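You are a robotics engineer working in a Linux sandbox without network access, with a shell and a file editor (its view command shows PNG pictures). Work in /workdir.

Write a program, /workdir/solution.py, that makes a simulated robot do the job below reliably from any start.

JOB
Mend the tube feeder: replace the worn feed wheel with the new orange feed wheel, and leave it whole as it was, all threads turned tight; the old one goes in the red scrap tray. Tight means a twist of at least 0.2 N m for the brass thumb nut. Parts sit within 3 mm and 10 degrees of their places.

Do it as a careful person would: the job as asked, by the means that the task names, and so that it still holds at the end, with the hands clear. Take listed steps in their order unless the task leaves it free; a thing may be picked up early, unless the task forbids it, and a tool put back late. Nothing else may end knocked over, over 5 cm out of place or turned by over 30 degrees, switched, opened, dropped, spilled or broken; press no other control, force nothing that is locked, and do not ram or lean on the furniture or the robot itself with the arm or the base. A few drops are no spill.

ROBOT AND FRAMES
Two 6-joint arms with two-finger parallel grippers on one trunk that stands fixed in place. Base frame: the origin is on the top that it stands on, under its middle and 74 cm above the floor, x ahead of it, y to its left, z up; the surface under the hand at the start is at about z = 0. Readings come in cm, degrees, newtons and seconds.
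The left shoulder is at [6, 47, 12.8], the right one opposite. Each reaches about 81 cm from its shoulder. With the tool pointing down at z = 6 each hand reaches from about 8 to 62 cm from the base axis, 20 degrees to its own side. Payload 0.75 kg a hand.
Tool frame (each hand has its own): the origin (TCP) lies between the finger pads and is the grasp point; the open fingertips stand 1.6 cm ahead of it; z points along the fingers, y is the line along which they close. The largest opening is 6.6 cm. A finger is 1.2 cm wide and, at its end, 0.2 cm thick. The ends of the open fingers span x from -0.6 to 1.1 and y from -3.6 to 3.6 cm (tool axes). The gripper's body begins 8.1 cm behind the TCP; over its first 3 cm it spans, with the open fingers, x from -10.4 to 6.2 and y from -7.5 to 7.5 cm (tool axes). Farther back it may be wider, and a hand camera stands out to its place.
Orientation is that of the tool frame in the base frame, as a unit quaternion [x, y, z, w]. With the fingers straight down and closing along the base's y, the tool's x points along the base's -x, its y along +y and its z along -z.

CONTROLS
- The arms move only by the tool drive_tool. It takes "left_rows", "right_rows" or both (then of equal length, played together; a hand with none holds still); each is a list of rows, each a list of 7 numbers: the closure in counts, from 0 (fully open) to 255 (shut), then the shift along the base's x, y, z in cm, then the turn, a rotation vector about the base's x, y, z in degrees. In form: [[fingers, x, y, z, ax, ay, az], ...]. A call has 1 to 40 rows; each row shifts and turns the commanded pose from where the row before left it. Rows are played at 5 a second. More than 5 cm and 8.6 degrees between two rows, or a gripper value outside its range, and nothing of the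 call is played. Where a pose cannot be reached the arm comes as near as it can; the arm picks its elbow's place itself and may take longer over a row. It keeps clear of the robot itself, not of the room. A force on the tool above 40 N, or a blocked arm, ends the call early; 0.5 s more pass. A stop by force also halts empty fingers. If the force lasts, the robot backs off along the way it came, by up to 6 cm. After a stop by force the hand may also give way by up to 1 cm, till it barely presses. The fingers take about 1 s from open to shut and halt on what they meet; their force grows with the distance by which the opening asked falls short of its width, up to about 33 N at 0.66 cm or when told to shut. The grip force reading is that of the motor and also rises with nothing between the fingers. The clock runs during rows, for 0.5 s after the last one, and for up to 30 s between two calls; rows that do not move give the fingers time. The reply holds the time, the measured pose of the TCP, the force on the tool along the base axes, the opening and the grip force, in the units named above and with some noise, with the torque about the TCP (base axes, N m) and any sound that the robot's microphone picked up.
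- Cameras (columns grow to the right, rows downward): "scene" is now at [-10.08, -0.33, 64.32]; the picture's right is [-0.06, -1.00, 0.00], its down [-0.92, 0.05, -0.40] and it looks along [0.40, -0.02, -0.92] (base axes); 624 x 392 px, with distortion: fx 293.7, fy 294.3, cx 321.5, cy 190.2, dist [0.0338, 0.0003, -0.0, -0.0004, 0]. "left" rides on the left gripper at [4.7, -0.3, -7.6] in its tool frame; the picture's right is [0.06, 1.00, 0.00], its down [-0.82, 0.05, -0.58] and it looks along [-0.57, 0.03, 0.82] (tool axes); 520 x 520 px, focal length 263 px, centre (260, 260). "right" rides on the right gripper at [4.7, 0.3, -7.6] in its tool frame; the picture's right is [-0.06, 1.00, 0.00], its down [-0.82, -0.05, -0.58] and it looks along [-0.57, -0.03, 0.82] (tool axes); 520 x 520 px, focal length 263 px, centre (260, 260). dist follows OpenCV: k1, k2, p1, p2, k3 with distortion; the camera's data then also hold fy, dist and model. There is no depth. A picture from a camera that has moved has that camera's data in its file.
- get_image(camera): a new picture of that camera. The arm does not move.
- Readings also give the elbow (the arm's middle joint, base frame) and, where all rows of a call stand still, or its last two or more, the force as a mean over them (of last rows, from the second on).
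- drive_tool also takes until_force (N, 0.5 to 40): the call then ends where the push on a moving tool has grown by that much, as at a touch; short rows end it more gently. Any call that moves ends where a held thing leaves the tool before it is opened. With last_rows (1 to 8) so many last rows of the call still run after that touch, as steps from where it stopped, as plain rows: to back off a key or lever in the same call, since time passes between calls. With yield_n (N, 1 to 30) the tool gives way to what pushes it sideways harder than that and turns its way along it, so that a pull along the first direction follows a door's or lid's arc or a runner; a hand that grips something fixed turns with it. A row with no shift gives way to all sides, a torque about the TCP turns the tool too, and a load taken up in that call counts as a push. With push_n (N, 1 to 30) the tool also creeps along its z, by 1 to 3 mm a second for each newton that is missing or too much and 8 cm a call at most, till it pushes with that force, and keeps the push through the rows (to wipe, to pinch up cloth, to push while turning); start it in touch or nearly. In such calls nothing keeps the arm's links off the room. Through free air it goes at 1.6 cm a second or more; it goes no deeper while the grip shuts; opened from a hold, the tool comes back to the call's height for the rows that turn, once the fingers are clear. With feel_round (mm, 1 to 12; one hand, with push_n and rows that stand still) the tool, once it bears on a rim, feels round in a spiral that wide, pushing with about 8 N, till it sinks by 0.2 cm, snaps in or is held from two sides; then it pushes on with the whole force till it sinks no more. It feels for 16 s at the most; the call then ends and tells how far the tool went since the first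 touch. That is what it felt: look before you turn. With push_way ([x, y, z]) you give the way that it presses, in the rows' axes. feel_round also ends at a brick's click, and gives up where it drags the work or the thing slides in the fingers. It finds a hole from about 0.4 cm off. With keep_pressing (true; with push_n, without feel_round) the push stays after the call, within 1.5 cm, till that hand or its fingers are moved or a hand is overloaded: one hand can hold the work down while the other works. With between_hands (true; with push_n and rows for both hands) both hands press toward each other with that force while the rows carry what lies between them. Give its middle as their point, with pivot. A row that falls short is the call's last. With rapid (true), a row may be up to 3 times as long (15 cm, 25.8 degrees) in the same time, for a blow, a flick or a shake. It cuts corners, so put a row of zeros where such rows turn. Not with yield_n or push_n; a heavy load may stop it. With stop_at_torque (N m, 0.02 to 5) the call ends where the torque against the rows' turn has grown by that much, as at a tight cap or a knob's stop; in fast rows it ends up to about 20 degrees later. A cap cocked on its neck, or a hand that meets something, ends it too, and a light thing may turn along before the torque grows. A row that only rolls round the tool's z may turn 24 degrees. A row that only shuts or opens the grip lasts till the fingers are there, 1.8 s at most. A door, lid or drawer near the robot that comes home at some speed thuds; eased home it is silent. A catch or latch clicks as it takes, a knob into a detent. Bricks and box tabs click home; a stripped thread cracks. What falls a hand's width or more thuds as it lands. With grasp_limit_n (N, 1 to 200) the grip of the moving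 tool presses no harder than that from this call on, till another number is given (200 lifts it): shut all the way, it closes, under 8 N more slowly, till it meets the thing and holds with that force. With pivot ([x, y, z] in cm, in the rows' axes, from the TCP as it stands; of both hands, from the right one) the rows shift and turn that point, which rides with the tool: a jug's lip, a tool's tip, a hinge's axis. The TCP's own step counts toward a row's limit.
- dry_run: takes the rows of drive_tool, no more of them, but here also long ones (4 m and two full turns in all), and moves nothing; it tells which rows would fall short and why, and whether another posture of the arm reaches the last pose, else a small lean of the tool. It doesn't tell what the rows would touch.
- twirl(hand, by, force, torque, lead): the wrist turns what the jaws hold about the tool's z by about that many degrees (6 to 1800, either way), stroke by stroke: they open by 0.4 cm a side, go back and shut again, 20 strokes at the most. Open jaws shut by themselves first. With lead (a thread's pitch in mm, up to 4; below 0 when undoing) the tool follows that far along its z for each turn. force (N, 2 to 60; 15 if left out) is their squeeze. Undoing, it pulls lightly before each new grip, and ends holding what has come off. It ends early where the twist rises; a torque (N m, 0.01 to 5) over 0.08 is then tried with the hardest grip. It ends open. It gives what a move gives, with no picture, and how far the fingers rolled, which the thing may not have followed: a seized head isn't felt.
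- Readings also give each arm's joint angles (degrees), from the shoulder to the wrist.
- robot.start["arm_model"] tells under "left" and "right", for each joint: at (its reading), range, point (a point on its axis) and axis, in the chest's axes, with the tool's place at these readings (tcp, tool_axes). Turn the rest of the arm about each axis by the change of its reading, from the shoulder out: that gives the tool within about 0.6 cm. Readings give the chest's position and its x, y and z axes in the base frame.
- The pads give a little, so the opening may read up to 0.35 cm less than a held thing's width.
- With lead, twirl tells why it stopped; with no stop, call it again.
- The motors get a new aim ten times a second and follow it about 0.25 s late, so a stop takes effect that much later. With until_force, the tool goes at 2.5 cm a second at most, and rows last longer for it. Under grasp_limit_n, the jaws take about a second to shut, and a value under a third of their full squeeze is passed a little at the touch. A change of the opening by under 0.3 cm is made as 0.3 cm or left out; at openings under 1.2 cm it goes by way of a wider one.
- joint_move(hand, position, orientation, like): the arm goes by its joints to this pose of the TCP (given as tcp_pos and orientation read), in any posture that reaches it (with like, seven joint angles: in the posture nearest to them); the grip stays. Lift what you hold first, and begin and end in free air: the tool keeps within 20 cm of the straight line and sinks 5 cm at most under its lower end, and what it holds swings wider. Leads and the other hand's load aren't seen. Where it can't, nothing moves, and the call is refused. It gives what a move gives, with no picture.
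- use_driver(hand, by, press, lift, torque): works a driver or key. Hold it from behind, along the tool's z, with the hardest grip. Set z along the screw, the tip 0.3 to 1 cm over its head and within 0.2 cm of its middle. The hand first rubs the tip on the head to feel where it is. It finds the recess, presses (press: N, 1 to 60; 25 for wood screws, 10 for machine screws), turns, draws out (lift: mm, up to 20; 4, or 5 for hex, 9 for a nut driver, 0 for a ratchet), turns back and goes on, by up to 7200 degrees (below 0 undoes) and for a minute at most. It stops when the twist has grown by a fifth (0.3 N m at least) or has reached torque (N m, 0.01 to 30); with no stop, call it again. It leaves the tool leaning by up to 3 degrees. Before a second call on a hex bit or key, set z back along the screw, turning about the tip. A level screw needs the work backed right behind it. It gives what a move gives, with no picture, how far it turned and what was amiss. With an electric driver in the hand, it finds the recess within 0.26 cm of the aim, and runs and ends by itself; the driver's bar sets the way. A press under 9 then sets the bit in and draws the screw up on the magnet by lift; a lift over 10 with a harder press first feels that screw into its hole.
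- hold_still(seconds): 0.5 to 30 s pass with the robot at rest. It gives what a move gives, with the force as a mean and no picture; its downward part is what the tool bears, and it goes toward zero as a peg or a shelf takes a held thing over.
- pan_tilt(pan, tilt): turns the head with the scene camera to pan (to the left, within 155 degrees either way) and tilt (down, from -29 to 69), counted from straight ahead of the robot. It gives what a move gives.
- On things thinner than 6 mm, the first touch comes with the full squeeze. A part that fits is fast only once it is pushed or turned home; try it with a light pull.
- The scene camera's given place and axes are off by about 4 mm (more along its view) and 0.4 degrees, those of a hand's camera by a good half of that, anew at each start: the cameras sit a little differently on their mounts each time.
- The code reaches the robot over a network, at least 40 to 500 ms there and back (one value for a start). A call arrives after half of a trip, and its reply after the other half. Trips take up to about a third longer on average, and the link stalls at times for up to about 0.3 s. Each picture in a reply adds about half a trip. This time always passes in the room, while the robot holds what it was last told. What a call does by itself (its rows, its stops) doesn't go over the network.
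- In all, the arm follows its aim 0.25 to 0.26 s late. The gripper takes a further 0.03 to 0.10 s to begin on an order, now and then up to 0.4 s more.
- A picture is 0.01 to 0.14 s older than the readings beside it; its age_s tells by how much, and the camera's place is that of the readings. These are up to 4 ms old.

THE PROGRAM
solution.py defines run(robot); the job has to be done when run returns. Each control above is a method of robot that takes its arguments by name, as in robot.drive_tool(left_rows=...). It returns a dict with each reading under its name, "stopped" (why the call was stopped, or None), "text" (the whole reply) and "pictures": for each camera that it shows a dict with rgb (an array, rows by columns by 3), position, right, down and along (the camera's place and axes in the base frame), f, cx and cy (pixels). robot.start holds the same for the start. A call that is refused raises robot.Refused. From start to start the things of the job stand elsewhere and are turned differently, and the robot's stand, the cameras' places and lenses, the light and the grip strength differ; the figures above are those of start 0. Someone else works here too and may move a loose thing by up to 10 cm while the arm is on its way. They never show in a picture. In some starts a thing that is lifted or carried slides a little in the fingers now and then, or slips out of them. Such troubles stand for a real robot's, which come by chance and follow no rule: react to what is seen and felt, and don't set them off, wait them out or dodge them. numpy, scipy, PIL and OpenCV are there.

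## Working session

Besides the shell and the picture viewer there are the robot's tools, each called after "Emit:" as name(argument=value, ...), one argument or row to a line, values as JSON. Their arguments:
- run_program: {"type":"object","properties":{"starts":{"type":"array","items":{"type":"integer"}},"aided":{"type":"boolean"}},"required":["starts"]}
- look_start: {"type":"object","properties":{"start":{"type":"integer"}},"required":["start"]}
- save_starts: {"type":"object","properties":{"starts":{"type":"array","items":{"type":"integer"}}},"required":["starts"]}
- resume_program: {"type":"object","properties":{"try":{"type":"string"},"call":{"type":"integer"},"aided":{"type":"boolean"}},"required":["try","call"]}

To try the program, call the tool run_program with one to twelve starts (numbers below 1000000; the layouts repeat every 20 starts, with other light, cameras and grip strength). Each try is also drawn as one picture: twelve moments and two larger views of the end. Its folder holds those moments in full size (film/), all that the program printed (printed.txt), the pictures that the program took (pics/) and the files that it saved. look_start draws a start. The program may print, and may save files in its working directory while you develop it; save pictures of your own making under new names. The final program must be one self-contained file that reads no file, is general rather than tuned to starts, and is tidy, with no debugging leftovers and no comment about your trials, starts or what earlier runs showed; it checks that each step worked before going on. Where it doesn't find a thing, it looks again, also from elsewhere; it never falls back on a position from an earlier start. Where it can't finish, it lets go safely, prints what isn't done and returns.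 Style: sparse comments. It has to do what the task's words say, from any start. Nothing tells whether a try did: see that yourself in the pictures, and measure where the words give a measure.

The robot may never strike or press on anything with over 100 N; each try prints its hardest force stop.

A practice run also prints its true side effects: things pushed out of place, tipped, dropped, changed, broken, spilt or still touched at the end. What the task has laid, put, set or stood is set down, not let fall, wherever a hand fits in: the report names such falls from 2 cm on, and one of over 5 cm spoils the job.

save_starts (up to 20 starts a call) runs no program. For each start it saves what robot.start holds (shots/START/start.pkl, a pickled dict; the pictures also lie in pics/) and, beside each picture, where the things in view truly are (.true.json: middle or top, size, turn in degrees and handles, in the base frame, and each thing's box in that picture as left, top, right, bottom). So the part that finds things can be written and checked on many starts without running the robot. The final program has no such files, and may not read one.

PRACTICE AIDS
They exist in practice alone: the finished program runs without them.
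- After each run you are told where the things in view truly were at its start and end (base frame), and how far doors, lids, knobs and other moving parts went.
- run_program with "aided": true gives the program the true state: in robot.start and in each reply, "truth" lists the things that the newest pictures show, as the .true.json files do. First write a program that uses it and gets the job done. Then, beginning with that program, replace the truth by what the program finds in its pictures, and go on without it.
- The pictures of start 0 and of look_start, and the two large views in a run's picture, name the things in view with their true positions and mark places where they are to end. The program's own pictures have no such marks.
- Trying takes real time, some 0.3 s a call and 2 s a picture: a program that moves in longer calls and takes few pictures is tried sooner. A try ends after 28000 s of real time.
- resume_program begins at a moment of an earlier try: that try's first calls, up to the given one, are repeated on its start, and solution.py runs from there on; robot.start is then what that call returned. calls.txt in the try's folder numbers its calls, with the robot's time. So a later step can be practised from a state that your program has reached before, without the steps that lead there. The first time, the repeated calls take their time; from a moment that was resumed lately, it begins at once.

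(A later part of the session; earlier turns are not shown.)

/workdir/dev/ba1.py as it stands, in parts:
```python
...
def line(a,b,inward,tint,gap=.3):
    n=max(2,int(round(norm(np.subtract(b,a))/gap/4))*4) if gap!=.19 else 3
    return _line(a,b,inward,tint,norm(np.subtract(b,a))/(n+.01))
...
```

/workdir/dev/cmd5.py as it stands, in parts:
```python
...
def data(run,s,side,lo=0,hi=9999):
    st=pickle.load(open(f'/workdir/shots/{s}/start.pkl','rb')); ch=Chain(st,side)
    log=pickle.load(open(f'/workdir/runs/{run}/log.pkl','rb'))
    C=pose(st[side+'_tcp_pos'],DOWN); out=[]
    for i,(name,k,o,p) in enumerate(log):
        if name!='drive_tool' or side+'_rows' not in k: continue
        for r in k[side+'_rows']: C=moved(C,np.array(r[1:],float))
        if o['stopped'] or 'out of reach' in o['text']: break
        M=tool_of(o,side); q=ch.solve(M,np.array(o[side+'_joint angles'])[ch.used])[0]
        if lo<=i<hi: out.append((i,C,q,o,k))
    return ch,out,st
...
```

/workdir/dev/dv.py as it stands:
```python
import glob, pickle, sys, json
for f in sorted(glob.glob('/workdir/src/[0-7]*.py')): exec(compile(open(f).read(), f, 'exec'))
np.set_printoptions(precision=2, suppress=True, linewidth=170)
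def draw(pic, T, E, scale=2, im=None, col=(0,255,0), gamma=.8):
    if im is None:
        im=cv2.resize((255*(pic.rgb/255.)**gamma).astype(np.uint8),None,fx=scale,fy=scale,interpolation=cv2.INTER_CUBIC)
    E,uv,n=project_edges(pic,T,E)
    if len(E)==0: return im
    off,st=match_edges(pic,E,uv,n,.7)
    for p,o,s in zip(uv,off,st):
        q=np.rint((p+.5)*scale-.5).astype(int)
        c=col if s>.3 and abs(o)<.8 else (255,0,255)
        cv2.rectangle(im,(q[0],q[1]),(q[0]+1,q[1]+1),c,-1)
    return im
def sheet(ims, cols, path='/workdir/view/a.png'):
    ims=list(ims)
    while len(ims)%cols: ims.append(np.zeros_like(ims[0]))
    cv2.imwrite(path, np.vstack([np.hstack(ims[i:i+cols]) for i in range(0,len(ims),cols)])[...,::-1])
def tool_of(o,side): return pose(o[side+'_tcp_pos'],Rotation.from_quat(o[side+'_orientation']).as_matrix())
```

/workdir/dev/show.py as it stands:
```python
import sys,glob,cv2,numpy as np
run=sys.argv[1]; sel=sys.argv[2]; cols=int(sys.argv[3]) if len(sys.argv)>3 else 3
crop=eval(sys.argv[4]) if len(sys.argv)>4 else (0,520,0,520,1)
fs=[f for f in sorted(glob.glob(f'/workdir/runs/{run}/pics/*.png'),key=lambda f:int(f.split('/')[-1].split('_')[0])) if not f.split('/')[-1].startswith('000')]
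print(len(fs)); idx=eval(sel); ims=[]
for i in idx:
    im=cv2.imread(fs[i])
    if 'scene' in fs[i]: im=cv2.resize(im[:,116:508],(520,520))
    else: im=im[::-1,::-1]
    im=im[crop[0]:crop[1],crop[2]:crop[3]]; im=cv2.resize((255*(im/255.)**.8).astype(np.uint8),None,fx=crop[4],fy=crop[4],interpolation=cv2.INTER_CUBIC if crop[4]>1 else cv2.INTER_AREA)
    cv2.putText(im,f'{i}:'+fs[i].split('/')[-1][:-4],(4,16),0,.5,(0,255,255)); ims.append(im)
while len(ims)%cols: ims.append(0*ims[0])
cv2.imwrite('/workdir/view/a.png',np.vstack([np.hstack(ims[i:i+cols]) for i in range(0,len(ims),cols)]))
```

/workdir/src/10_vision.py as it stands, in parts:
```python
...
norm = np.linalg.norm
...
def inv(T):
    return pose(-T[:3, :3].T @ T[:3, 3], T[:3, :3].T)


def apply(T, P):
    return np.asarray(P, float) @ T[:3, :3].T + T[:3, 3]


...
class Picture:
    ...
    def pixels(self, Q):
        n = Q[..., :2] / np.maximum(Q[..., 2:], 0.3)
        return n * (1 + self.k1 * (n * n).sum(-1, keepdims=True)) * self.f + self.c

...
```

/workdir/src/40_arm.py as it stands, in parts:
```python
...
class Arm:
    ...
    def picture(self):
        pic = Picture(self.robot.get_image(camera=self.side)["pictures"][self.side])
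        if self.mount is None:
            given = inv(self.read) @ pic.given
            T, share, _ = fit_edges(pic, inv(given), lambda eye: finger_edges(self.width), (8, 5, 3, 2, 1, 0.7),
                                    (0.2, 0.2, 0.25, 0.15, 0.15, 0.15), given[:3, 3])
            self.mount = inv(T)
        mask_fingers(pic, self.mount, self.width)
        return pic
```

Emit:
run_program(
  starts=[0,9,10,14],
  aided=true,
)

```text
start 0: the program ran to its end; ended at 65 s after 97 calls; force stops 0; side effects: none; picture: runs/009_start0/film.png
truly, at the start (base frame, cm): orange feed wheel middle [9.6, -1.2, 1.0], turned -19.0 degrees; orange feed wheel middle [18.0, 2.7, 6.6], turned -90.0 degrees; bearing bridge middle [18.0, 5.0, 9.8], turned -90.0 degrees; brass thumb nut middle [18.0, 13.0, 11.3], turned -90.0 degrees; brass thumb nut middle [18.0, -3.0, 11.3], turned -90.0 degrees; worn feed wheel middle [18.0, 7.3, 6.6], turned -90.0 degrees; scrap top [20.0, -22.0, 0.4], turned -90.0 degrees; leaflet middle [41.6, 17.4, 13.3], turned -75.0 degrees; red scrap tray middle [20.0, -22.0, 1.5], turned -90.0 degrees
truly, at the end (base frame, cm): orange feed wheel middle [9.6, -1.2, 1.0], turned -19.0 degrees; black spacer middle [18.0, 7.3, 8.4], turned -90.0 degrees; orange feed wheel middle [18.0, 2.7, 6.6], turned -90.0 degrees; bearing bridge middle [18.0, 5.0, 9.8], turned -90.0 degrees; brass thumb nut middle [18.0, -3.0, 11.3], turned -90.0 degrees; worn feed wheel middle [18.0, 7.3, 6.6], turned -90.0 degrees; scrap top [20.0, -22.0, 0.4], turned -90.0 degrees; red scrap tray middle [20.0, -22.0, 1.5], turned -90.0 degrees; leaflet middle [41.6, 17.4, 13.3], turned -75.0 degrees

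start 9: the program ran to its end; ended at 225 s after 93 calls; force stops 0; side effects: none; picture: runs/009_start9/film.png
truly, at the start (base frame, cm): orange feed wheel middle [22.0, 29.0, 1.0], turned -60.0 degrees; orange feed wheel middle [23.0, 2.7, 6.6], turned -90.0 degrees; bearing bridge middle [23.0, 5.0, 9.8], turned -90.0 degrees; brass thumb nut middle [23.0, 13.0, 11.3], turned -90.0 degrees; brass thumb nut middle [23.0, -3.0, 11.3], turned -90.0 degrees; worn feed wheel middle [23.0, 7.3, 6.6], turned -90.0 degrees; scrap top [25.0, -22.0, 0.4], turned -90.0 degrees; red scrap tray middle [25.0, -22.0, 1.5], turned -90.0 degrees; leaflet middle [52.8, -5.6, 13.3], turned -86.0 degrees
truly, at the end (base frame, cm): orange feed wheel middle [22.0, 29.0, 1.0], turned -60.0 degrees; orange feed wheel middle [23.0, 2.7, 6.6], turned -90.0 degrees; bearing bridge middle [23.0, 5.0, 9.8], turned -90.0 degrees; brass thumb nut middle [23.0, 13.0, 11.3], turned 99.0 degrees; brass thumb nut middle [23.0, -3.0, 11.3], turned -90.0 degrees; worn feed wheel middle [23.0, 7.3, 6.6], turned -90.0 degrees; scrap top [25.0, -22.0, 0.4], turned -90.0 degrees; red scrap tray middle [25.0, -22.0, 1.5], turned -90.0 degrees; leaflet middle [52.8, -5.6, 13.3], turned -86.0 degrees

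start 10: the program ran to its end; ended at 200 s after 107 calls; force stops 0; side effects: none; picture: runs/009_start10/film.png
truly, at the start (base frame, cm): orange feed wheel middle [30.8, 23.2, 1.0], turned 100.0 degrees; orange feed wheel middle [28.0, -2.3, 6.6], turned -90.0 degrees; bearing bridge middle [28.0, 0.0, 9.8], turned -90.0 degrees; brass thumb nut middle [28.0, 8.0, 11.3], turned -90.0 degrees; brass thumb nut middle [28.0, -8.0, 11.3], turned -90.0 degrees; worn feed wheel middle [28.0, 2.3, 6.6], turned -90.0 degrees; scrap top [30.0, -27.0, 0.4], turned -90.0 degrees; leaflet middle [54.6, 12.9, 13.3], turned -71.0 degrees; red scrap tray middle [30.0, -27.0, 1.5], turned -90.0 degrees
truly, at the end (base frame, cm): orange feed wheel middle [30.8, 23.2, 1.0], turned 100.0 degrees; orange feed wheel middle [28.0, -2.3, 6.6], turned -90.0 degrees; bearing bridge middle [28.0, 0.0, 9.8], turned -90.0 degrees; brass thumb nut middle [28.0, 8.0, 11.3], turned 109.0 degrees; brass thumb nut middle [28.0, -8.0, 11.3], turned -90.0 degrees; worn feed wheel middle [28.0, 2.3, 6.6], turned -90.0 degrees; scrap top [30.0, -27.0, 0.4], turned -90.0 degrees; leaflet middle [54.6, 12.9, 13.3], turned -71.0 degrees; red scrap tray middle [30.0, -27.0, 1.5], turned -90.0 degrees

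start 14: the program ran to its end; ended at 230 s after 121 calls; force stops 0; side effects: none; picture: runs/009_start14/film.png
truly, at the start (base frame, cm): orange feed wheel middle [18.5, 5.9, 1.0], turned 26.0 degrees; orange feed wheel middle [28.0, -7.3, 6.6], turned -90.0 degrees; bearing bridge middle [28.0, -5.0, 9.8], turned -90.0 degrees; brass thumb nut middle [28.0, 3.0, 11.3], turned -90.0 degrees; brass thumb nut middle [28.0, -13.0, 11.3], turned -90.0 degrees; worn feed wheel middle [28.0, -2.7, 6.6], turned -90.0 degrees; scrap top [30.0, -32.0, 0.4], turned -90.0 degrees; red scrap tray middle [30.0, -32.0, 1.5], turned -90.0 degrees; leaflet middle [56.8, 0.8, 13.3], turned -92.0 degrees
truly, at the end (base frame, cm): orange feed wheel middle [18.5, 5.9, 1.0], turned 26.0 degrees; orange feed wheel middle [28.0, -7.3, 6.6], turned -90.0 degrees; bearing bridge middle [28.0, -5.0, 9.8], turned -90.0 degrees; brass thumb nut middle [28.0, 3.0, 11.3], turned 91.0 degrees; brass thumb nut middle [28.0, -13.0, 11.3], turned -90.0 degrees; worn feed wheel middle [28.0, -2.7, 6.6], turned -90.0 degrees; scrap top [30.0, -32.0, 0.4], turned -90.0 degrees; red scrap tray middle [30.0, -32.0, 1.5], turned -90.0 degrees; leaflet middle [56.8, 0.8, 13.3], turned -92.0 degrees
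```

```bash
cd /workdir; cut -c1-200 runs/009_start9/log.txt | sed 's/slack \[[^]]*\]//'
```

```text
[0] cycle
[5] go (0, 8, 19) [ 0.18  0.02 -0.41] 0 [ 0.18  0.02 -0.41]
[6] track left 0.91 427 [ 0.73  0.14 -0.12  3.04 -2.88 -4.7 ] at [ 0.91  8.16 18.47] [([23.0, 13.0, 11.3], -90.0, 0)]
[7] go (0, 8, 15.5) [-0.05 -0.2   0.07] 0 [-0.05 -0.2   0.07]
[8] track left 0.92 379 [ 0.    0.03 -0.02  0.06  0.2  -0.02] at [-0.04  7.83 15.55] [([23.0, 13.0, 11.3], -90.0, 0)]
[10] go (0, 8, 12.6) [-0.01 -0.05 -0.04] 0 [-0.01 -0.05 -0.04]
[11] track left 0.94 311 [ 0.01  0.02 -0.02  0.07 -0.02  0.11] at [-0.01  7.98 12.54] [([23.0, 13.0, 11.3], -90.0, 0)]
[12] back 20.3 [ 0.07  8.07 12.35] yaw -212.8 w 4.01 F [0.2, -1.9, 1.1] tw 0.02  
[13] set 1 21.7 [ 0.03  8.12 12.59] yaw -212.6 w 4.01 F [1.4, -3.0, -0.6] tw -0.05  
[14] pull 26.8 [ 0.05  8.2  12.84] yaw 86.1 w 2.7 F [3.2, -4.2, -21.5] tw -0.11  
[15] back 31.3 [-0.09  8.11 12.77] yaw -211.9 w 3.97 F [2.5, -4.4, -0.5] tw 0.06  
[15] set 0 31.3 [-0.09  8.11 12.77] yaw -211.9 w 3.97 F [2.5, -4.4, -0.5] tw 0.06  
[16] pull 36.3 [ 0.06  8.21 12.94] yaw 85.7 w 2.68 F [3.9, -5.1, -20.8] tw -0.02  
[17] back 40.8 [-0.11  8.16 12.92] yaw -211.9 w 3.97 F [0.3, -2.5, 0.1] tw 0.04  
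[18] set 1 42.2 [-0.09  8.01 12.71] yaw -212.4 w 3.97 F [-3.2, 5.2, -0.4] tw -0.09  
[19] pull 47.3 [ 0.08  8.05 12.83] yaw 86.7 w 2.7 F [-0.4, 0.4, -18.5] tw -0.05  
[20] back 51.8 [ 0.24  7.74 12.78] yaw -211.4 w 4.01 F [0.1, -2.9, 0.3] tw 0.03  
[22] set 2 54.6 [-0.04  7.98 13.01] yaw -211.3 w 4.01 F [3.8, -5.0, 0.6] tw -0.02  
[23] pull 59.3 [ 0.04  8.18 13.26] yaw 86.8 w 2.68 F [3.6, -4.5, -21.2] tw -0.02  
[24] back 63.9 [-0.12  8.11 13.1 ] yaw -210.1 w 3.97 F [2.0, -3.3, 0.4] tw 0.05  
[25] set 1 65.2 [-0.05  8.07 12.87] yaw -210.4 w 3.97 F [-2.2, 4.7, -1.1] tw -0.11  
[26] pull 70.2 [ 0.07  8.06 13.01] yaw 86.7 w 2.7 F [-0.5, 0.5, -19.0] tw -0.09  
[27] back 74.8 [ 0.26  7.85 12.95] yaw -209.1 w 3.99 F [1.6, -2.2, 0.6] tw 0.06  
[28] set 1 76.1 [ 0.02  7.98 13.09] yaw -209.0 w 3.99 F [2.7, -5.6, 0.0] tw -0.09  
[29] pull 80.9 [ 0.05  8.02 13.19] yaw 86.8 w 2.68 F [4.6, -6.2, -24.1] tw -0.02  
[30] back 85.8 [-0.13  7.97 13.26] yaw -207.9 w 3.99 F [1.8, -3.9, 0.0] tw 0.05  
[30] set 0 85.8 [-0.13  7.97 13.26] yaw -207.9 w 3.99 F [1.8, -3.9, 0.0] tw 0.05  
[31] pull 90.8 [ 0.06  8.18 13.5 ] yaw 85.6 w 2.68 F [2.7, -3.9, -22.5] tw -0.06  
[32] back 95.3 [-0.11  7.96 13.4 ] yaw -207.9 w 3.97 F [1.9, -4.3, -0.5] tw 0.04  
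[32] set 0 95.3 [-0.11  7.96 13.4 ] yaw -207.9 w 3.97 F [1.9, -4.3, -0.5] tw 0.04  
[33] pull 100.1 [-0.09  8.3  14.17] yaw 85.5 w 2.7 F [-0.4, 0.0, -3.9] tw -0.07  
[34] track left 0.81 132 [-0.08  0.08  0.03 -0.23  0.   -0.02] at [-0.17  8.38 14.2 ] [([22.8, 13.2, 12.8], 123.0, 1)]
[35] go [-0.15  8.37 16.19] [-0.03  0.08  0.04] 0 [-0.03  0.08  0.04]
[36] go (0, 8, 15) [-0.01 -0.07  0.05] 0 [-0.01 -0.07  0.05]
[37] track left 0.79 143 [-0.02 -0.05  0.03  0.27 -0.08 -0.  ] at [-0.03  7.87 15.07] [([23.0, 12.7, 13.6], 124.0, 0)]
[37] H 0.6472408306831666 [ 0.08 -0.    1.55] [ 0.08 -0.35 -0.  ]
[41] over 109.4 [-0.03  8.05 14.17] yaw 87.1 w 2.7 F [1.5, -1.2, -3.6] tw -0.06  
[42] track left 0.8 133 [-0.    0.02  0.04 -0.22 -0.04  0.03] at [-0.03  8.07 14.21] [([23.0, 12.8, 12.8], 124.0, 0)]
[43] down 12.2 111.7 [ 0.03  8.06 13.73] yaw 87.0 w 2.7 F [0.6, -0.1, 1.7] tw 0.02  
[44] down 12.0 113.0 [-0.02  8.13 13.48] yaw 87.2 w 2.7 F [0.3, 0.0, 4.8] tw -0.01  
[45] down 11.8 114.3 [-0.02  8.13 13.48] yaw 87.2 w 2.7 F [-1.9, 3.7, 5.8] tw -0.01  
[46] down 11.6 115.8 [-0.02  8.13 13.47] yaw 87.1 w 2.7 F [-0.5, 1.9, 13.0] tw 0.03  
[47] track left 0.77 117 [-0.01  0.06 -0.01 -0.16 -0.08  0.03] at [-0.03  8.19 13.46] [([23.0, 13.0, 12.0], 124.0, 0)]
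[48] turn 118.2 [ 0.03  8.16 13.45] yaw 37.5 w 2.7 F [-0.1, 1.3, 11.4] tw 0.11  
[49] turn 119.9 [ 0.07  8.08 13.43] yaw -12.8 w 2.7 F [0.5, 1.4, 9.0] tw 0.1  
[50] turn 121.7 [ 0.02  8.03 13.41] yaw -62.4 w 2.7 F [0.0, 0.2, 9.9] tw 0.09  
[51] turn 123.4 [-0.08  8.01 13.39] yaw -112.5 w 2.7 F [-0.5, 0.7, 7.6] tw 0.11  
[52] turn 125.3 [-0.12  8.06 13.37] yaw -162.7 w 2.7 F [1.0, 1.5, 12.4] tw 0.09  
[53] turn 127.0 [-0.11  8.15 13.36] yaw -212.4 w 2.7 F [-0.7, 1.4, 11.7] tw 0.15  
[54] track left 0.84 214 [ 0.   -0.04  0.01 -0.03  0.12 -0.1 ] at [-0.11  8.1  13.37] [([23.0, 13.0, 11.9], -176.0, 0)]
[55] pull 129.3 [-0.1   8.12 13.39] yaw -212.6 w 2.7 F [0.4, -0.4, -10.9] tw 0.04  
[56] more 130.7 [-0.1   8.12 13.4 ] yaw -212.8 w 2.7 F [0.1, -2.5, -16.3] tw 0.13  
[57] track left 0.88 219 [-0.01 -0.04 -0.02  0.04  0.2  -0.08] at [-0.11  8.08 13.38] [([23.0, 13.0, 11.9], -176.0, 0)]
[59] back 136.8 [-0.09  8.1  13.22] yaw 85.3 w 3.99 F [-0.5, -1.5, 0.7] tw -0.05  
[59] set 0 136.8 [-0.09  8.1  13.22] yaw 85.3 w 3.99 F [-0.5, -1.5, 0.7] tw -0.05  
[60] turn 143.7 [-0.05  8.07 13.09] yaw -212.0 w 2.7 F [0.3, 0.1, 2.4] tw 0.12  
[61] back 147.8 [-0.08  8.15 13.05] yaw 85.5 w 3.99 F [0.0, 1.5, -0.4] tw -0.06  
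[62] set 1 149.1 [ 0.    8.01 13.06] yaw 85.7 w 3.99 F [-1.5, 1.5, 0.0] tw -0.02  
[63] turn 154.0 [-0.01  8.   12.95] yaw -213.3 w 2.68 F [0.1, 2.2, 3.0] tw 0.08  
[64] back 157.9 [ 0.03  7.82 12.93] yaw 85.3 w 3.97 F [0.5, 0.2, 1.3] tw -0.08  
[66] set 2 160.6 [-0.01  7.97 12.94] yaw 85.0 w 3.97 F [0.3, 1.1, 0.5] tw -0.09  
[67] turn 166.9 [-0.08  8.06 12.8 ] yaw -213.2 w 2.7 F [0.2, 3.2, 2.2] tw 0.13  
[68] back 170.8 [-0.13  8.   12.77] yaw 85.3 w 4.01 F [0.8, 2.3, 0.0] tw -0.08  
[68] set 0 170.8 [-0.13  8.   12.77] yaw 85.3 w 4.01 F [0.8, 2.3, 0.0] tw -0.08  
[69] turn 176.5 [-0.03  8.02 12.68] yaw -211.7 w 2.66 F [-0.4, 2.0, -0.6] tw 0.09  
[70] back 180.5 [-0.04  7.91 12.66] yaw 84.9 w 4.07 F [0.4, -0.4, 0.6] tw -0.02  
[70] set 0 180.5 [-0.04  7.91 12.66] yaw 84.9 w 4.07 F [0.4, -0.4, 0.6] tw -0.02  
[71] turn 186.0 [ 0.07  7.97 12.56] yaw -211.8 w 2.66 F [0.2, -0.5, -0.2] tw 0.08  
[72] back 189.9 [-0.03  7.97 12.54] yaw 85.0 w 4.07 F [-0.4, 1.8, 0.3] tw -0.01  
[72] set 0 189.9 [-0.03  7.97 12.54] yaw 85.0 w 4.07 F [-0.4, 1.8, 0.3] tw -0.01  
[73] turn 195.4 [ 0.01  8.   12.43] yaw -212.3 w 2.7 F [0.9, -0.9, 3.1] tw 0.09  
[74] back 199.4 [-0.07  7.94 12.45] yaw 85.5 w 4.01 F [0.1, 0.5, 0.2] tw -0.04  
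[74] set 0 199.4 [-0.07  7.94 12.45] yaw 85.5 w 4.01 F [0.1, 0.5, 0.2] tw -0.04  
[75] drive_tool STOPPED stopped in row 6 (left hand): the torque grew by the amount asked; the commanded pose is now the measured one
[75] turn 202.4 [-0.1   8.05 12.4 ] yaw -0.4 w 2.68 F [-0.1, 0.5, -0.5] tw -0.21  
[76] open 203.8 [-0.09  8.05 12.4 ] yaw 0.4 w 3.97 F [1.0, 1.3, 0.1] tw -0.04  
[77] track left 0.88 239 [ 0.1  -0.04 -0.01  0.14 -0.03 -0.01] at [ 0.01  8.01 12.39] [([23.0, 13.0, 11.3], 114.0, 0)]
[78] back 205.8 [-0.01  7.95 12.38] yaw -2.9 w 3.97 F [-1.2, -1.1, 0.8] tw 0.04  
[79] track left 0.88 235 [ 0.03 -0.02  0.02 -0.09 -0.01 -0.02] at [ 0.01  7.93 12.39] [([23.0, 13.0, 11.3], 114.0, 0)]
[80] shut 208.1 [ 0.01  7.99 12.39] yaw -3.1 w 2.68 F [0.9, -1.6, 1.2] tw 0.08  
[81] tight 209.7 [ 0.02  7.99 12.37] yaw -6.7 w 2.68 F [1.0, 0.4, 0.2] tw 0.27  
[82] tight 211.0 [ 0.02  7.99 12.38] yaw -10.8 w 2.68 F [-0.7, 0.1, 1.8] tw 0.36  
[83] tight 212.3 [ 0.02  8.   12.38] yaw -14.5 w 2.68 F [0.6, 0.0, 2.0] tw 0.44  
[84] tight 213.7 [ 0.01  8.   12.38] yaw -18.4 w 2.66 F [-1.2, -0.3, 1.5] tw 0.35  
[85] tight 215.1 [-0.01  8.02 12.38] yaw -22.5 w 2.68 F [-0.9, 1.7, 0.4] tw 0.32  
[86] tight 216.3 [-0.02  8.02 12.38] yaw -26.3 w 2.7 F [-0.7, -0.8, 1.1] tw 0.43  
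[87] tight 217.7 [-0.07  8.06 12.38] yaw -29.9 w 2.7 F [-1.5, 0.6, 4.1] tw 0.5  
[88] tight 219.1 [-0.12  8.09 12.42] yaw -34.0 w 2.68 F [-2.6, 2.1, 2.3] tw 0.44  
[89] tight 220.4 [-0.17  8.18 12.39] yaw -38.0 w 2.64 F [-2.2, 4.1, 1.3] tw 0.35  
[91] track left 0.92 234 [-0.01 -0.03 -0.05 -0.02 -0.08 -0.06] at [-0.19  8.   12.35] [([23.0, 13.0, 11.3], 99.0, 0)]
[92] go [-0.18  8.02 16.37] [-0.02  0.06 -0.2 ] 0 [-0.02  0.06 -0.2 ]
[93] track left 0.91 299 [-0.02 -0.   -0.03 -0.14 -0.04  0.16] at [-0.23  8.08 16.14] [([23.0, 13.0, 11.3], 99.0, 0)]
```

```bash
cd /workdir && for s in 10 14; do grep -A32 ' H ' runs/009_start$s/log.txt | cut -c1-170 | sed 's/slack \[[^]]*\]//' | head -22; tail -19 runs/009_start$s/log.txt | cut -c1-170 | sed 's/slack \[[^]]*\]//'; done
```

```text
[43] H 0.7033261571728194 [ 0.01 -0.01  1.47] [-0.42 -1.1  -0.  ]
[45] over 99.6 [ 0.03  7.97 13.88] yaw 89.9 w 2.7 F [0.1, -1.3, 2.2] tw 0.07  
[46] track left 0.75 116 [-0.02  0.02 -0.02 -0.06 -0.29 -0.03] at [ 0.01  7.98 13.86] [([28.1, 7.8, 12.5], 131.0, 0)]
[47] down 12.2 100.8 [-0.02  8.16 13.51] yaw 89.9 w 2.7 F [-2.3, 1.9, -1.2] tw 0.03  
[48] down 12.0 101.8 [-0.01  8.07 13.48] yaw 89.9 w 2.7 F [2.0, -2.2, 0.7] tw -0.05  
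[49] down 11.8 103.0 [-0.07  8.11 13.36] yaw 89.8 w 2.7 F [2.7, -4.3, 5.3] tw -0.05  
[50] down 11.6 104.3 [-0.06  8.11 13.36] yaw 89.9 w 2.7 F [0.5, -1.3, 9.5] tw -0.05  
[51] track left 0.78 112 [ 0.02  0.02 -0.    0.02 -0.19 -0.04] at [-0.04  8.13 13.36] [([28.0, 8.0, 12.0], 131.0, 0)]
[52] turn 105.8 [-0.    8.1  13.35] yaw 40.6 w 2.7 F [-0.9, 0.7, 5.3] tw 0.12  
[53] turn 107.3 [ 0.06  8.04 13.3 ] yaw -9.9 w 2.7 F [1.4, -1.6, 5.9] tw 0.11  
[54] turn 108.7 [ 0.02  7.99 13.29] yaw -59.7 w 2.7 F [-0.6, -0.4, 7.2] tw 0.14  
[55] turn 110.1 [-0.06  7.98 13.28] yaw -109.8 w 2.7 F [-0.5, 0.9, 5.9] tw 0.09  
[56] turn 111.5 [-0.1   8.02 13.26] yaw -159.9 w 2.7 F [-0.3, -0.2, 9.4] tw 0.08  
[57] turn 112.9 [-0.07  8.07 13.24] yaw -209.8 w 2.7 F [-1.5, 2.6, 8.5] tw 0.12  
[58] track left 0.86 221 [-0.07 -0.02 -0.03  0.26 -0.21 -0.04] at [-0.14  8.06 13.2 ] [([28.0, 8.0, 11.9], -169.0, 0)]
[59] pull 114.5 [-0.13  8.05 13.23] yaw -210.0 w 2.7 F [-1.3, 1.3, -11.3] tw 0.07  
[60] more 115.5 [-0.13  8.04 13.24] yaw -210.0 w 2.7 F [0.0, 1.3, -16.1] tw 0.12  
[61] track left 0.87 185 [-0.02 -0.02 -0.01  0.26 -0.12 -0.01] at [-0.14  8.03 13.23] [([28.0, 8.0, 11.9], -169.0, 0)]
[63] back 120.5 [-0.19  8.07 12.95] yaw 88.5 w 3.99 F [0.6, 0.1, -0.1] tw -0.09  
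[65] set 2 122.5 [ 0.05  7.92 13.45] yaw 88.4 w 3.99 F [3.5, -7.3, 1.2] tw 0.06  
[66] turn 126.2 [-0.02  7.99 13.38] yaw -209.7 w 2.67 F [3.3, -7.9, 0.6] tw 0.07  
[67] back 129.8 [ 0.08  8.27 13.4 ] yaw 88.0 w 3.99 F [0.6, -0.6, -1.0] tw -0.02  
[87] drive_tool STOPPED stopped in row 7 (left hand): the torque grew by the amount asked; the commanded pose is now the measured one
[87] turn 182.2 [ 0.02  8.02 12.61] yaw -4.5 w 2.7 F [-0.3, 1.2, -1.4] tw -0.25  
[88] open 183.2 [ 0.01  7.96 12.62] yaw -4.0 w 3.99 F [1.7, -1.9, -0.2] tw -0.04  
[89] track left 0.88 244 [ 0.15 -0.02  0.02 -0.16  0.53  0.04] at [ 0.16  7.93 12.64] [([28.0, 8.0, 11.3], 119.0, 0)]
[90] back 184.2 [ 0.1   7.99 12.64] yaw -0.6 w 3.99 F [-0.2, 0.5, 0.0] tw -0.08  
[93] track left 0.86 231 [ 0.04 -0.01  0.    0.02  0.38 -0.08] at [ 0.03  8.02 12.39] [([28.0, 8.0, 11.3], 119.0, 0)]
[94] shut 187.7 [ 0.    7.99 12.39] yaw -0.1 w 2.64 F [3.4, -6.3, -1.1] tw 0.09  
[95] tight 188.7 [ 0.    8.01 12.39] yaw -3.4 w 2.64 F [3.4, -6.2, 1.1] tw 0.31  
[96] tight 189.7 [-0.01  8.03 12.39] yaw -7.4 w 2.67 F [4.0, -6.2, 1.9] tw 0.39  
[97] tight 190.7 [-0.03  8.04 12.4 ] yaw -11.6 w 2.67 F [2.9, -5.6, 0.7] tw 0.32  
[98] tight 191.7 [-0.03  8.04 12.4 ] yaw -15.4 w 2.67 F [2.0, -5.7, 0.2] tw 0.36  
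[99] tight 192.7 [-0.06  8.06 12.4 ] yaw -19.0 w 2.7 F [1.2, -4.2, 0.4] tw 0.38  
[100] tight 193.7 [-0.13  8.1  12.42] yaw -23.3 w 2.7 F [1.8, -2.7, 0.7] tw 0.41  
[101] tight 194.7 [-0.21  8.16 12.41] yaw -27.6 w 2.64 F [1.2, -1.2, -0.5] tw 0.3  
[102] tight 195.7 [-0.27  8.22 12.39] yaw -31.2 w 2.67 F [1.5, -4.2, 2.0] tw 0.4  
[103] tight 196.7 [-0.31  8.29 12.39] yaw -36.0 w 2.64 F [-2.0, 1.8, 1.2] tw 0.23  
[105] track left 0.87 233 [ 0.01 -0.04 -0.    0.23  0.46  0.  ] at [-0.25  8.03 12.4 ] [([28.0, 8.0, 11.3], 109.0, 0)]
[106] go [-0.25  8.05 16.4 ] [-0.22  0.01 -0.15] 0 [-0.22  0.01 -0.15]
[107] track left 0.85 285 [ 0.03 -0.04 -0.02  0.16  0.29 -0.05] at [-0.45  8.02 16.22] [([28.0, 8.0, 11.3], 109.0, 0)]
[56] H 0.5781583449025194 [0.08 0.   1.45] [ 0.07 -0.38  0.  ]
[57] over 119.0 [-0.02  8.07 14.09] yaw 86.9 w 2.68 F [4.2, -9.2, 0.4] tw 0.04  
[58] track left 0.76 105 [-0.02  0.02 -0.   -0.17 -0.23  0.03] at [-0.04  8.09 14.08] [([28.0, 2.8, 12.8], 117.0, 0)]
[59] down 12.2 120.9 [-0.02  8.19 13.42] yaw 86.8 w 2.68 F [0.5, -4.6, 1.9] tw 0.06  
[60] down 12.0 122.1 [ 0.    8.18 13.42] yaw 86.8 w 2.68 F [-1.3, 3.0, -1.8] tw 0.01  
[61] down 11.8 123.2 [-0.01  8.17 13.41] yaw 86.8 w 2.68 F [-0.6, 1.9, 1.1] tw -0.02  
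[62] down 11.6 124.6 [-0.03  8.2  13.3 ] yaw 86.8 w 2.68 F [1.9, -5.6, 9.2] tw 0.0  
[63] track left 0.78 97 [ 0.    0.01  0.01  0.08 -0.01  0.12] at [-0.03  8.21 13.31] [([28.0, 3.0, 12.0], 117.0, 0)]
[64] turn 126.5 [ 0.08  8.16 13.29] yaw 37.9 w 2.68 F [1.1, -1.5, 3.8] tw 0.13  
[65] turn 128.0 [ 0.09  8.05 13.27] yaw -12.2 w 2.68 F [1.9, -1.7, 3.1] tw 0.07  
[66] turn 129.5 [ 0.02  7.95 13.27] yaw -62.4 w 2.68 F [0.9, -2.3, 2.0] tw 0.06  
[67] turn 131.1 [-0.11  7.98 13.23] yaw -112.6 w 2.68 F [1.9, -3.3, 5.9] tw 0.09  
[68] turn 132.6 [-0.16  8.06 13.19] yaw -162.8 w 2.68 F [4.1, -6.7, 9.3] tw 0.1  
[69] turn 134.1 [-0.14  8.14 13.21] yaw -212.7 w 2.68 F [1.5, -3.8, 6.6] tw 0.1  
[70] track left 0.8 181 [-0.05 -0.02 -0.04  0.16 -0.11 -0.12] at [-0.18  8.12 13.16] [([28.0, 3.0, 11.9], 177.0, 0)]
[71] pull 136.0 [-0.17  8.12 13.19] yaw -212.9 w 2.68 F [-1.1, 1.8, -10.9] tw 0.07  
[72] more 137.2 [-0.16  8.12 13.2 ] yaw -212.9 w 2.68 F [-0.9, 1.7, -15.4] tw 0.07  
[73] track left 0.8 177 [-0.01 -0.01 -0.    0.14  0.06  0.  ] at [-0.17  8.11 13.2 ] [([28.0, 3.0, 11.9], 177.0, 0)]
[75] back 143.0 [-0.29  8.15 12.95] yaw 85.6 w 3.96 F [1.7, -2.7, -0.4] tw -0.07  
[77] set 2 145.3 [ 0.11  8.04 13.3 ] yaw 85.7 w 3.96 F [-3.9, 6.9, -2.0] tw 0.09  
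[78] turn 149.1 [-0.03  8.03 13.19] yaw -213.1 w 2.7 F [-4.4, 6.2, -0.1] tw 0.06  
[79] back 153.2 [ 0.19  7.85 13.32] yaw 85.2 w 4.0 F [-1.8, 0.8, 0.3] tw -0.03  
[99] drive_tool STOPPED stopped in row 8 (left hand): the torque grew by the amount asked; the commanded pose is now the measured one
[99] turn 206.2 [ 0.05  8.   12.69] yaw -15.9 w 2.68 F [-0.7, 2.9, -0.1] tw -0.14  
[100] open 207.4 [-0.01  8.14 12.69] yaw -14.8 w 3.98 F [-1.6, 2.5, -1.2] tw -0.08  
[101] track left 0.89 256 [ 0.15 -0.08  0.03  0.08  0.34 -0.11] at [ 0.13  8.06 12.72] [([28.0, 3.0, 11.3], 109.0, 0)]
[102] back 208.7 [ 0.02  7.98 12.72] yaw -4.1 w 3.98 F [1.5, -3.0, 1.2] tw -0.06  
[107] track left 0.87 231 [ 0.04 -0.01  0.01  0.08  0.15 -0.08] at [ 0.    7.95 12.49] [([28.0, 3.0, 11.3], 109.0, 0)]
[108] shut 215.3 [ 0.08  7.99 12.48] yaw -4.1 w 2.68 F [-0.4, -0.3, 2.8] tw -0.02  
[109] tight 216.4 [ 0.08  7.99 12.48] yaw -7.2 w 2.68 F [-3.8, 5.3, 0.3] tw 0.18  
[110] tight 217.6 [ 0.08  7.99 12.48] yaw -11.0 w 2.68 F [-3.1, 5.2, -0.8] tw 0.32  
[111] tight 218.8 [ 0.08  7.99 12.48] yaw -15.5 w 2.68 F [-2.8, 3.2, 0.0] tw 0.39  
[112] tight 219.9 [ 0.12  7.97 12.48] yaw -19.1 w 2.68 F [-0.2, -1.4, 3.3] tw 0.35  
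[113] tight 221.0 [ 0.15  7.94 12.51] yaw -22.9 w 2.68 F [-4.7, 6.5, 0.3] tw 0.44  
[114] tight 222.2 [ 0.15  7.93 12.51] yaw -26.7 w 2.66 F [-4.7, 6.4, 0.6] tw 0.38  
[115] tight 223.4 [ 0.06  7.96 12.48] yaw -30.8 w 2.68 F [-3.2, 3.8, 0.1] tw 0.4  
[116] tight 224.5 [ 0.03  7.98 12.48] yaw -35.0 w 2.68 F [-2.9, -0.5, 3.9] tw 0.51  
[117] tight 225.6 [-0.01  8.05 12.49] yaw -39.0 w 2.68 F [-3.8, 2.9, 3.2] tw 0.5  
[119] track left 0.88 219 [-0.04 -0.02  0.   -0.01 -0.01  0.16] at [-0.09  8.04 12.47] [([28.0, 3.0, 11.3], 91.0, 0)]
[120] go [-0.07  8.04 16.47] [0.07 0.25 0.13] 0 [0.07 0.25 0.13]
[121] track left 0.89 279 [-0.06 -0.14 -0.01  0.27 -0.01  0.1 ] at [-0.07  8.15 16.58] [([28.0, 3.0, 11.3], 91.0, 0)]
```

```bash
cd /workdir && cut -c1-300 runs/009_start0/log.txt | sed -n '10,24p;40,52p'; echo; grep -c . runs/009_start0/log.txt; python3 dev/show.py 009_start0 "[7,8,9,10,11,2]" 3
```

```text
[28] (9.6, -1.2, 2) -226 8 every row is in reach
[29] (9.6, -1.2, 2) -196 7 left hand would fall short: row 7 (row 7: the arm would meet the robot's body; short by 4.9 cm and 0.0 degrees; no clear posture reaches the last pose from here; it does with the tool turned by [-14.0, 4.0, 0.0] degrees about the base axes)
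[30] (9.6, -1.2, 2) -166 5 every row is in reach
[31] (9.6, -1.2, 2) -136 4 every row is in reach
[32] (9.6, -1.2, 2) -106 3 left hand would fall short: row 3 (row 3: the arm would meet the robot's body; short by 1.3 cm and 0.0 degrees; no clear posture reaches the last pose from here; it does with the tool turned by [4.0, 14.0, 0.0] degrees about the base axes)
[33] (9.6, -1.2, 2) -76 3 left hand would fall short: row 3 (row 3: the arm would meet the robot's body; short by 1.4 cm and 0.0 degrees; no clear posture reaches the last pose from here; it does with the tool turned by [-4.0, 14.0, 0.0] degrees about the base axes)
[34] (9.6, -1.2, 2) -46 4 every row is in reach
[35] (9.6, -1.2, 2) -16 5 every row is in reach
[36] (9.6, -1.2, 2) 14 7 every row is in reach
[37] (9.6, -1.2, 2) 44 8 every row is in reach
[38] (9.6, -1.2, 15) -226 8 every row is in reach
[39] (9.6, -1.2, 15) -196 7 every row is in reach
[40] (9.6, -1.2, 15) -166 5 every row is in reach
[41] (9.6, -1.2, 15) -136 4 every row is in reach
[42] (9.6, -1.2, 15) -106 3 every row is in reach
[58] (13, 2, 13) -221 8 every row is in reach
[59] (13, 2, 13) -191 6 every row is in reach
[60] (13, 2, 13) -161 5 every row is in reach
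[61] (13, 2, 13) -131 4 every row is in reach
[62] (13, 2, 13) -101 2 every row is in reach
[63] (13, 2, 13) -71 3 every row is in reach
[64] (13, 2, 13) -41 4 every row is in reach
[65] (13, 2, 13) -11 6 every row is in reach
[66] (13, 2, 13) 19 7 every row is in reach
[67] (13, 2, 13) 49 8 every row is in reach
[68] (3.7, 30.9, 2) -238 8 every row is in reach
[69] (3.7, 30.9, 2) -208 7 left hand would fall short: row 7 (row 7: the arm would meet the robot's body; short by 3.7 cm and 0.0 degrees; no clear posture reaches the last pose from here; it does with the tool turned by [13.0, -7.0, 0.0] degrees about the base axes)
[70] (3.7, 30.9, 2) -178 6 left hand would fall short: row 6 (row 6: the arm would meet the robot's body; short by 2.7 cm and 0.0 degrees; no clear posture reaches the last pose from here; it does with the tool turned by [15.0, 1.0, 0.0] degrees about the base axes)

80
12
```

View /workdir/view/a.png

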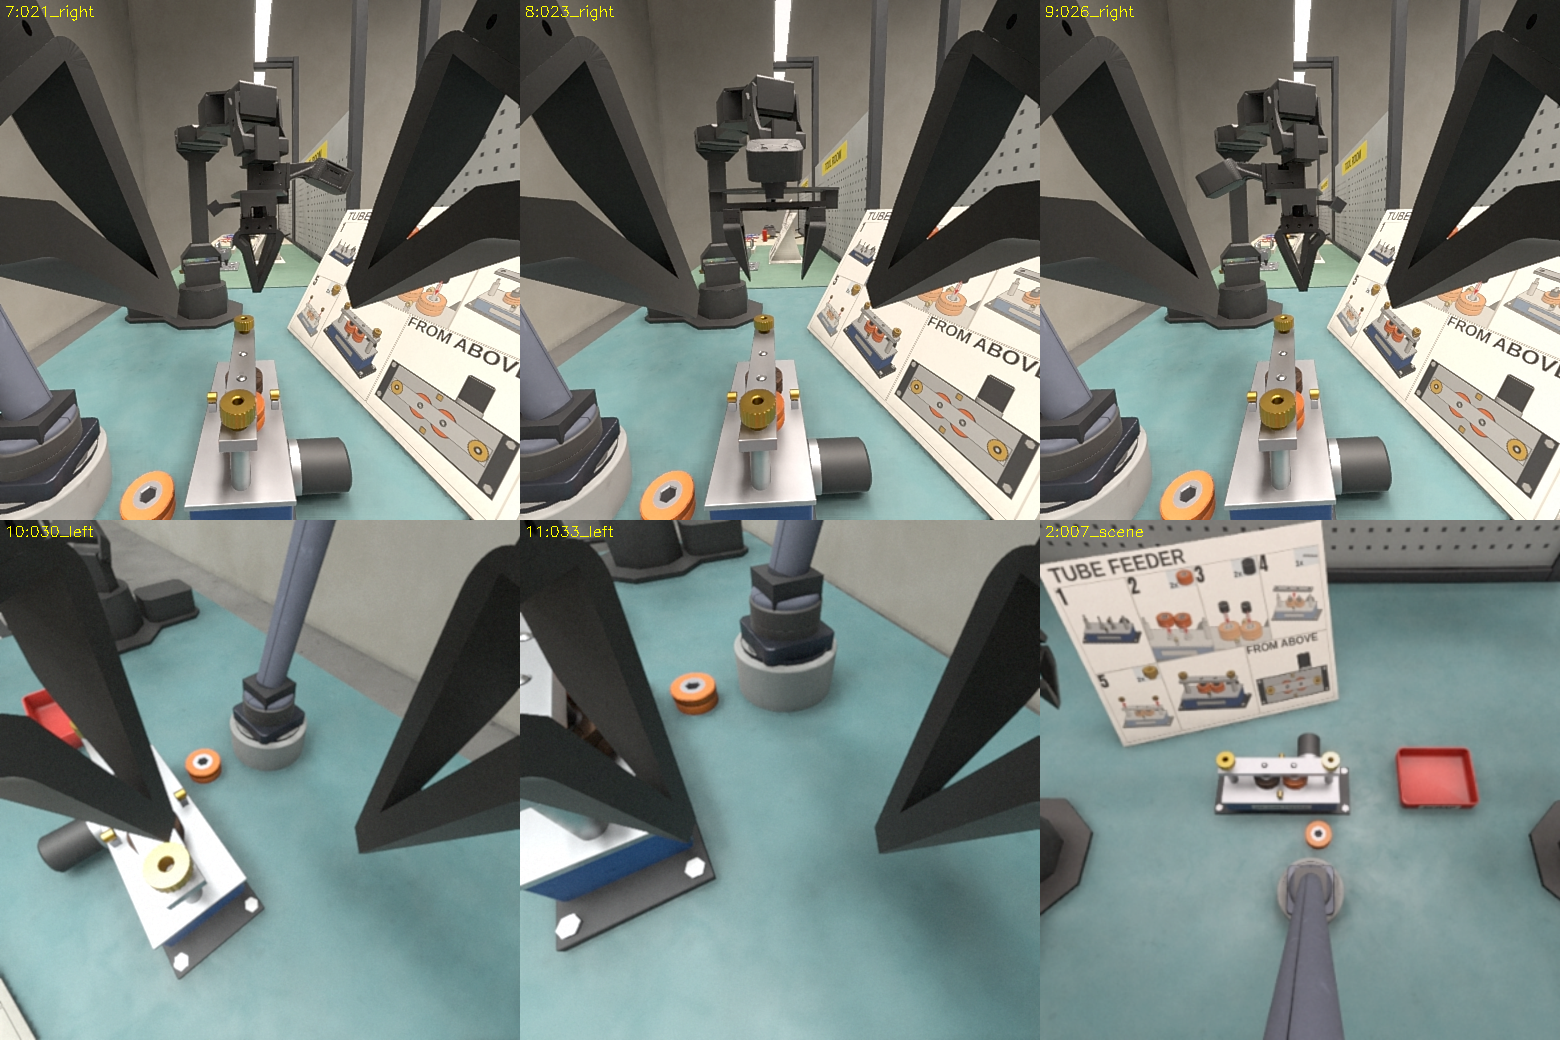

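```bash
cd /workdir/dev && cat > shape1.py <<'E'
from dv import *
from PIL import Image
run='/workdir/runs/009_start0'; shots=pickle.load(open(run+'/shots.pkl','rb'))
def load(n): 
    j=json.load(open(f'{run}/pics/{n}.json')) if glob.glob(f'{run}/pics/{n}.json') else dict(f=263,cx=260,cy=260,right=X,down=Y,along=Z,position=(0,0,0))
    if 'f' not in j: print(j.keys())
    return Picture(dict(j,rgb=np.array(Image.open(f'{run}/pics/{n}.png'))))
def rect(pic,cam,o,u,v,ur,vr,s=20):
    U,V=np.meshgrid(np.arange(ur[0]*s,ur[1]*s)/s,np.arange(vr[1]*s,vr[0]*s,-1)/s)
    P=o+U[...,None]*u+V[...,None]*v; uv=pic.pixels(apply(inv(cam),P)).astype(np.float32)
    im=cv2.remap(pic.rgb,uv,None,cv2.INTER_CUBIC); im=(255*(im/255.)**.6).astype(np.uint8)
    for a in range(ur[0],ur[1],2): cv2.line(im,((a-ur[0])*s,0),((a-ur[0])*s,9999),(255,255,0) if a==0 else (120,160,255),1); cv2.putText(im,str(a),((a-ur[0])*s+2,12),0,.4,(255,0,0))
    for a in range(vr[0],vr[1],2): cv2.line(im,(0,(vr[1]-a)*s),(9999,(vr[1]-a)*s),(255,255,0) if a==0 else (120,160,255),1); cv2.putText(im,str(a),(2,(vr[1]-a)*s-2),0,.4,(255,0,0))
    return im
log=pickle.load(open(run+'/log.pkl','rb')); pics=[p for n,k,o,p in log if n=='get_image']
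def load(i,n):
    (side,d),=pics[i].items(); return Picture(dict(d,rgb=np.array(Image.open(f'{run}/pics/{n}.png'))))
ims=[]
T,C=shots[0]; ims.append(rect(load(7,'021_right'),C,T[:3,3],T[:3,0],-T[:3,2],(-14,12),(-4,26)))
T,C=shots[1]; ims.append(rect(load(8,'023_right'),C,T[:3,3],T[:3,1],-T[:3,2],(-14,12),(-4,26)))
T,C=shots[0]; ims.append(rect(load(7,'021_right'),C,np.zeros(3),X,Z,(-14,12),(-4,26)))
T,C=shots[3]; u=np.cross(Z,C[:3,3]); u/=norm(u); print(u); ims.append(rect(load(10,'030_left'),C,np.zeros(3),u,Z,(-14,12),(-4,26)))
T,C=shots[4]; u=np.cross(Z,C[:3,3]); u/=norm(u); print(u); ims.append(rect(load(11,'033_left'),C,np.zeros(3),u,Z,(-14,12),(-4,26)))
sheet(ims,3)
E
python3 shape1.py; grep -o '^\[[0-9]*\] ([^)]*) [-0-9]* \|short by [0-9.]* cm\|every row\|joint [0-9] at' ../runs/009_start0/log.txt | tr '\n' ' ' | sed 's/\[[0-9]*\]/\n/g' | awk '{k=$1$2$3; r=($5=="every")?"ok":$5$6$7; a[k]=a[k]" "$4":"r} END{for(k in a)print k,a[k]}'
```

```text
[-0.78  0.63  0.  ]
[-0.89  0.46  0.  ]
  :
(3.7,30.9,2)  -238:ok -208:shortby3.7 -178:shortby2.7 -148:shortby3.4 -118:ok -88:ok -58:ok -28:shortby3.4 2:shortby2.7 32:shortby2.9
(13,2,13)  -221:ok -191:ok -161:ok -131:ok -101:ok -71:ok -41:ok -11:ok 19:ok 49:ok
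(9.6,-1.2,2)  -226:ok -196:shortby4.9 -166:ok -136:ok -106:shortby1.3 -76:shortby1.4 -46:ok -16:ok 14:ok 44:ok
(7,2,2)  -229:shortby5.9 -199:shortby1.4 -169:shortby12.7 -139:shortby1.3 -109:shortby6.0 -79:shortby6.7 -49:shortby6.5 -19:shortby3.0 11:shortby1.9 41:shortby2.8
(0,36,2)  -259:shortby7.7 -229:shortby7.9 -199:shortby7.9 -169:shortby7.8 -139:shortby7.8 -109:shortby5.2 -79:shortby8.0 -49:shortby8.0 -19:shortby7.8 11:shortby7.9
(9.6,-1.2,15)  -226:ok -196:ok -166:ok -136:ok -106:ok -76:ok -46:ok -16:ok 14:ok 44:ok
(0,20,2)  -242:ok -212:ok -182:ok -152:ok -122:ok -92:ok -62:ok -32:ok -2:ok 28:ok
```

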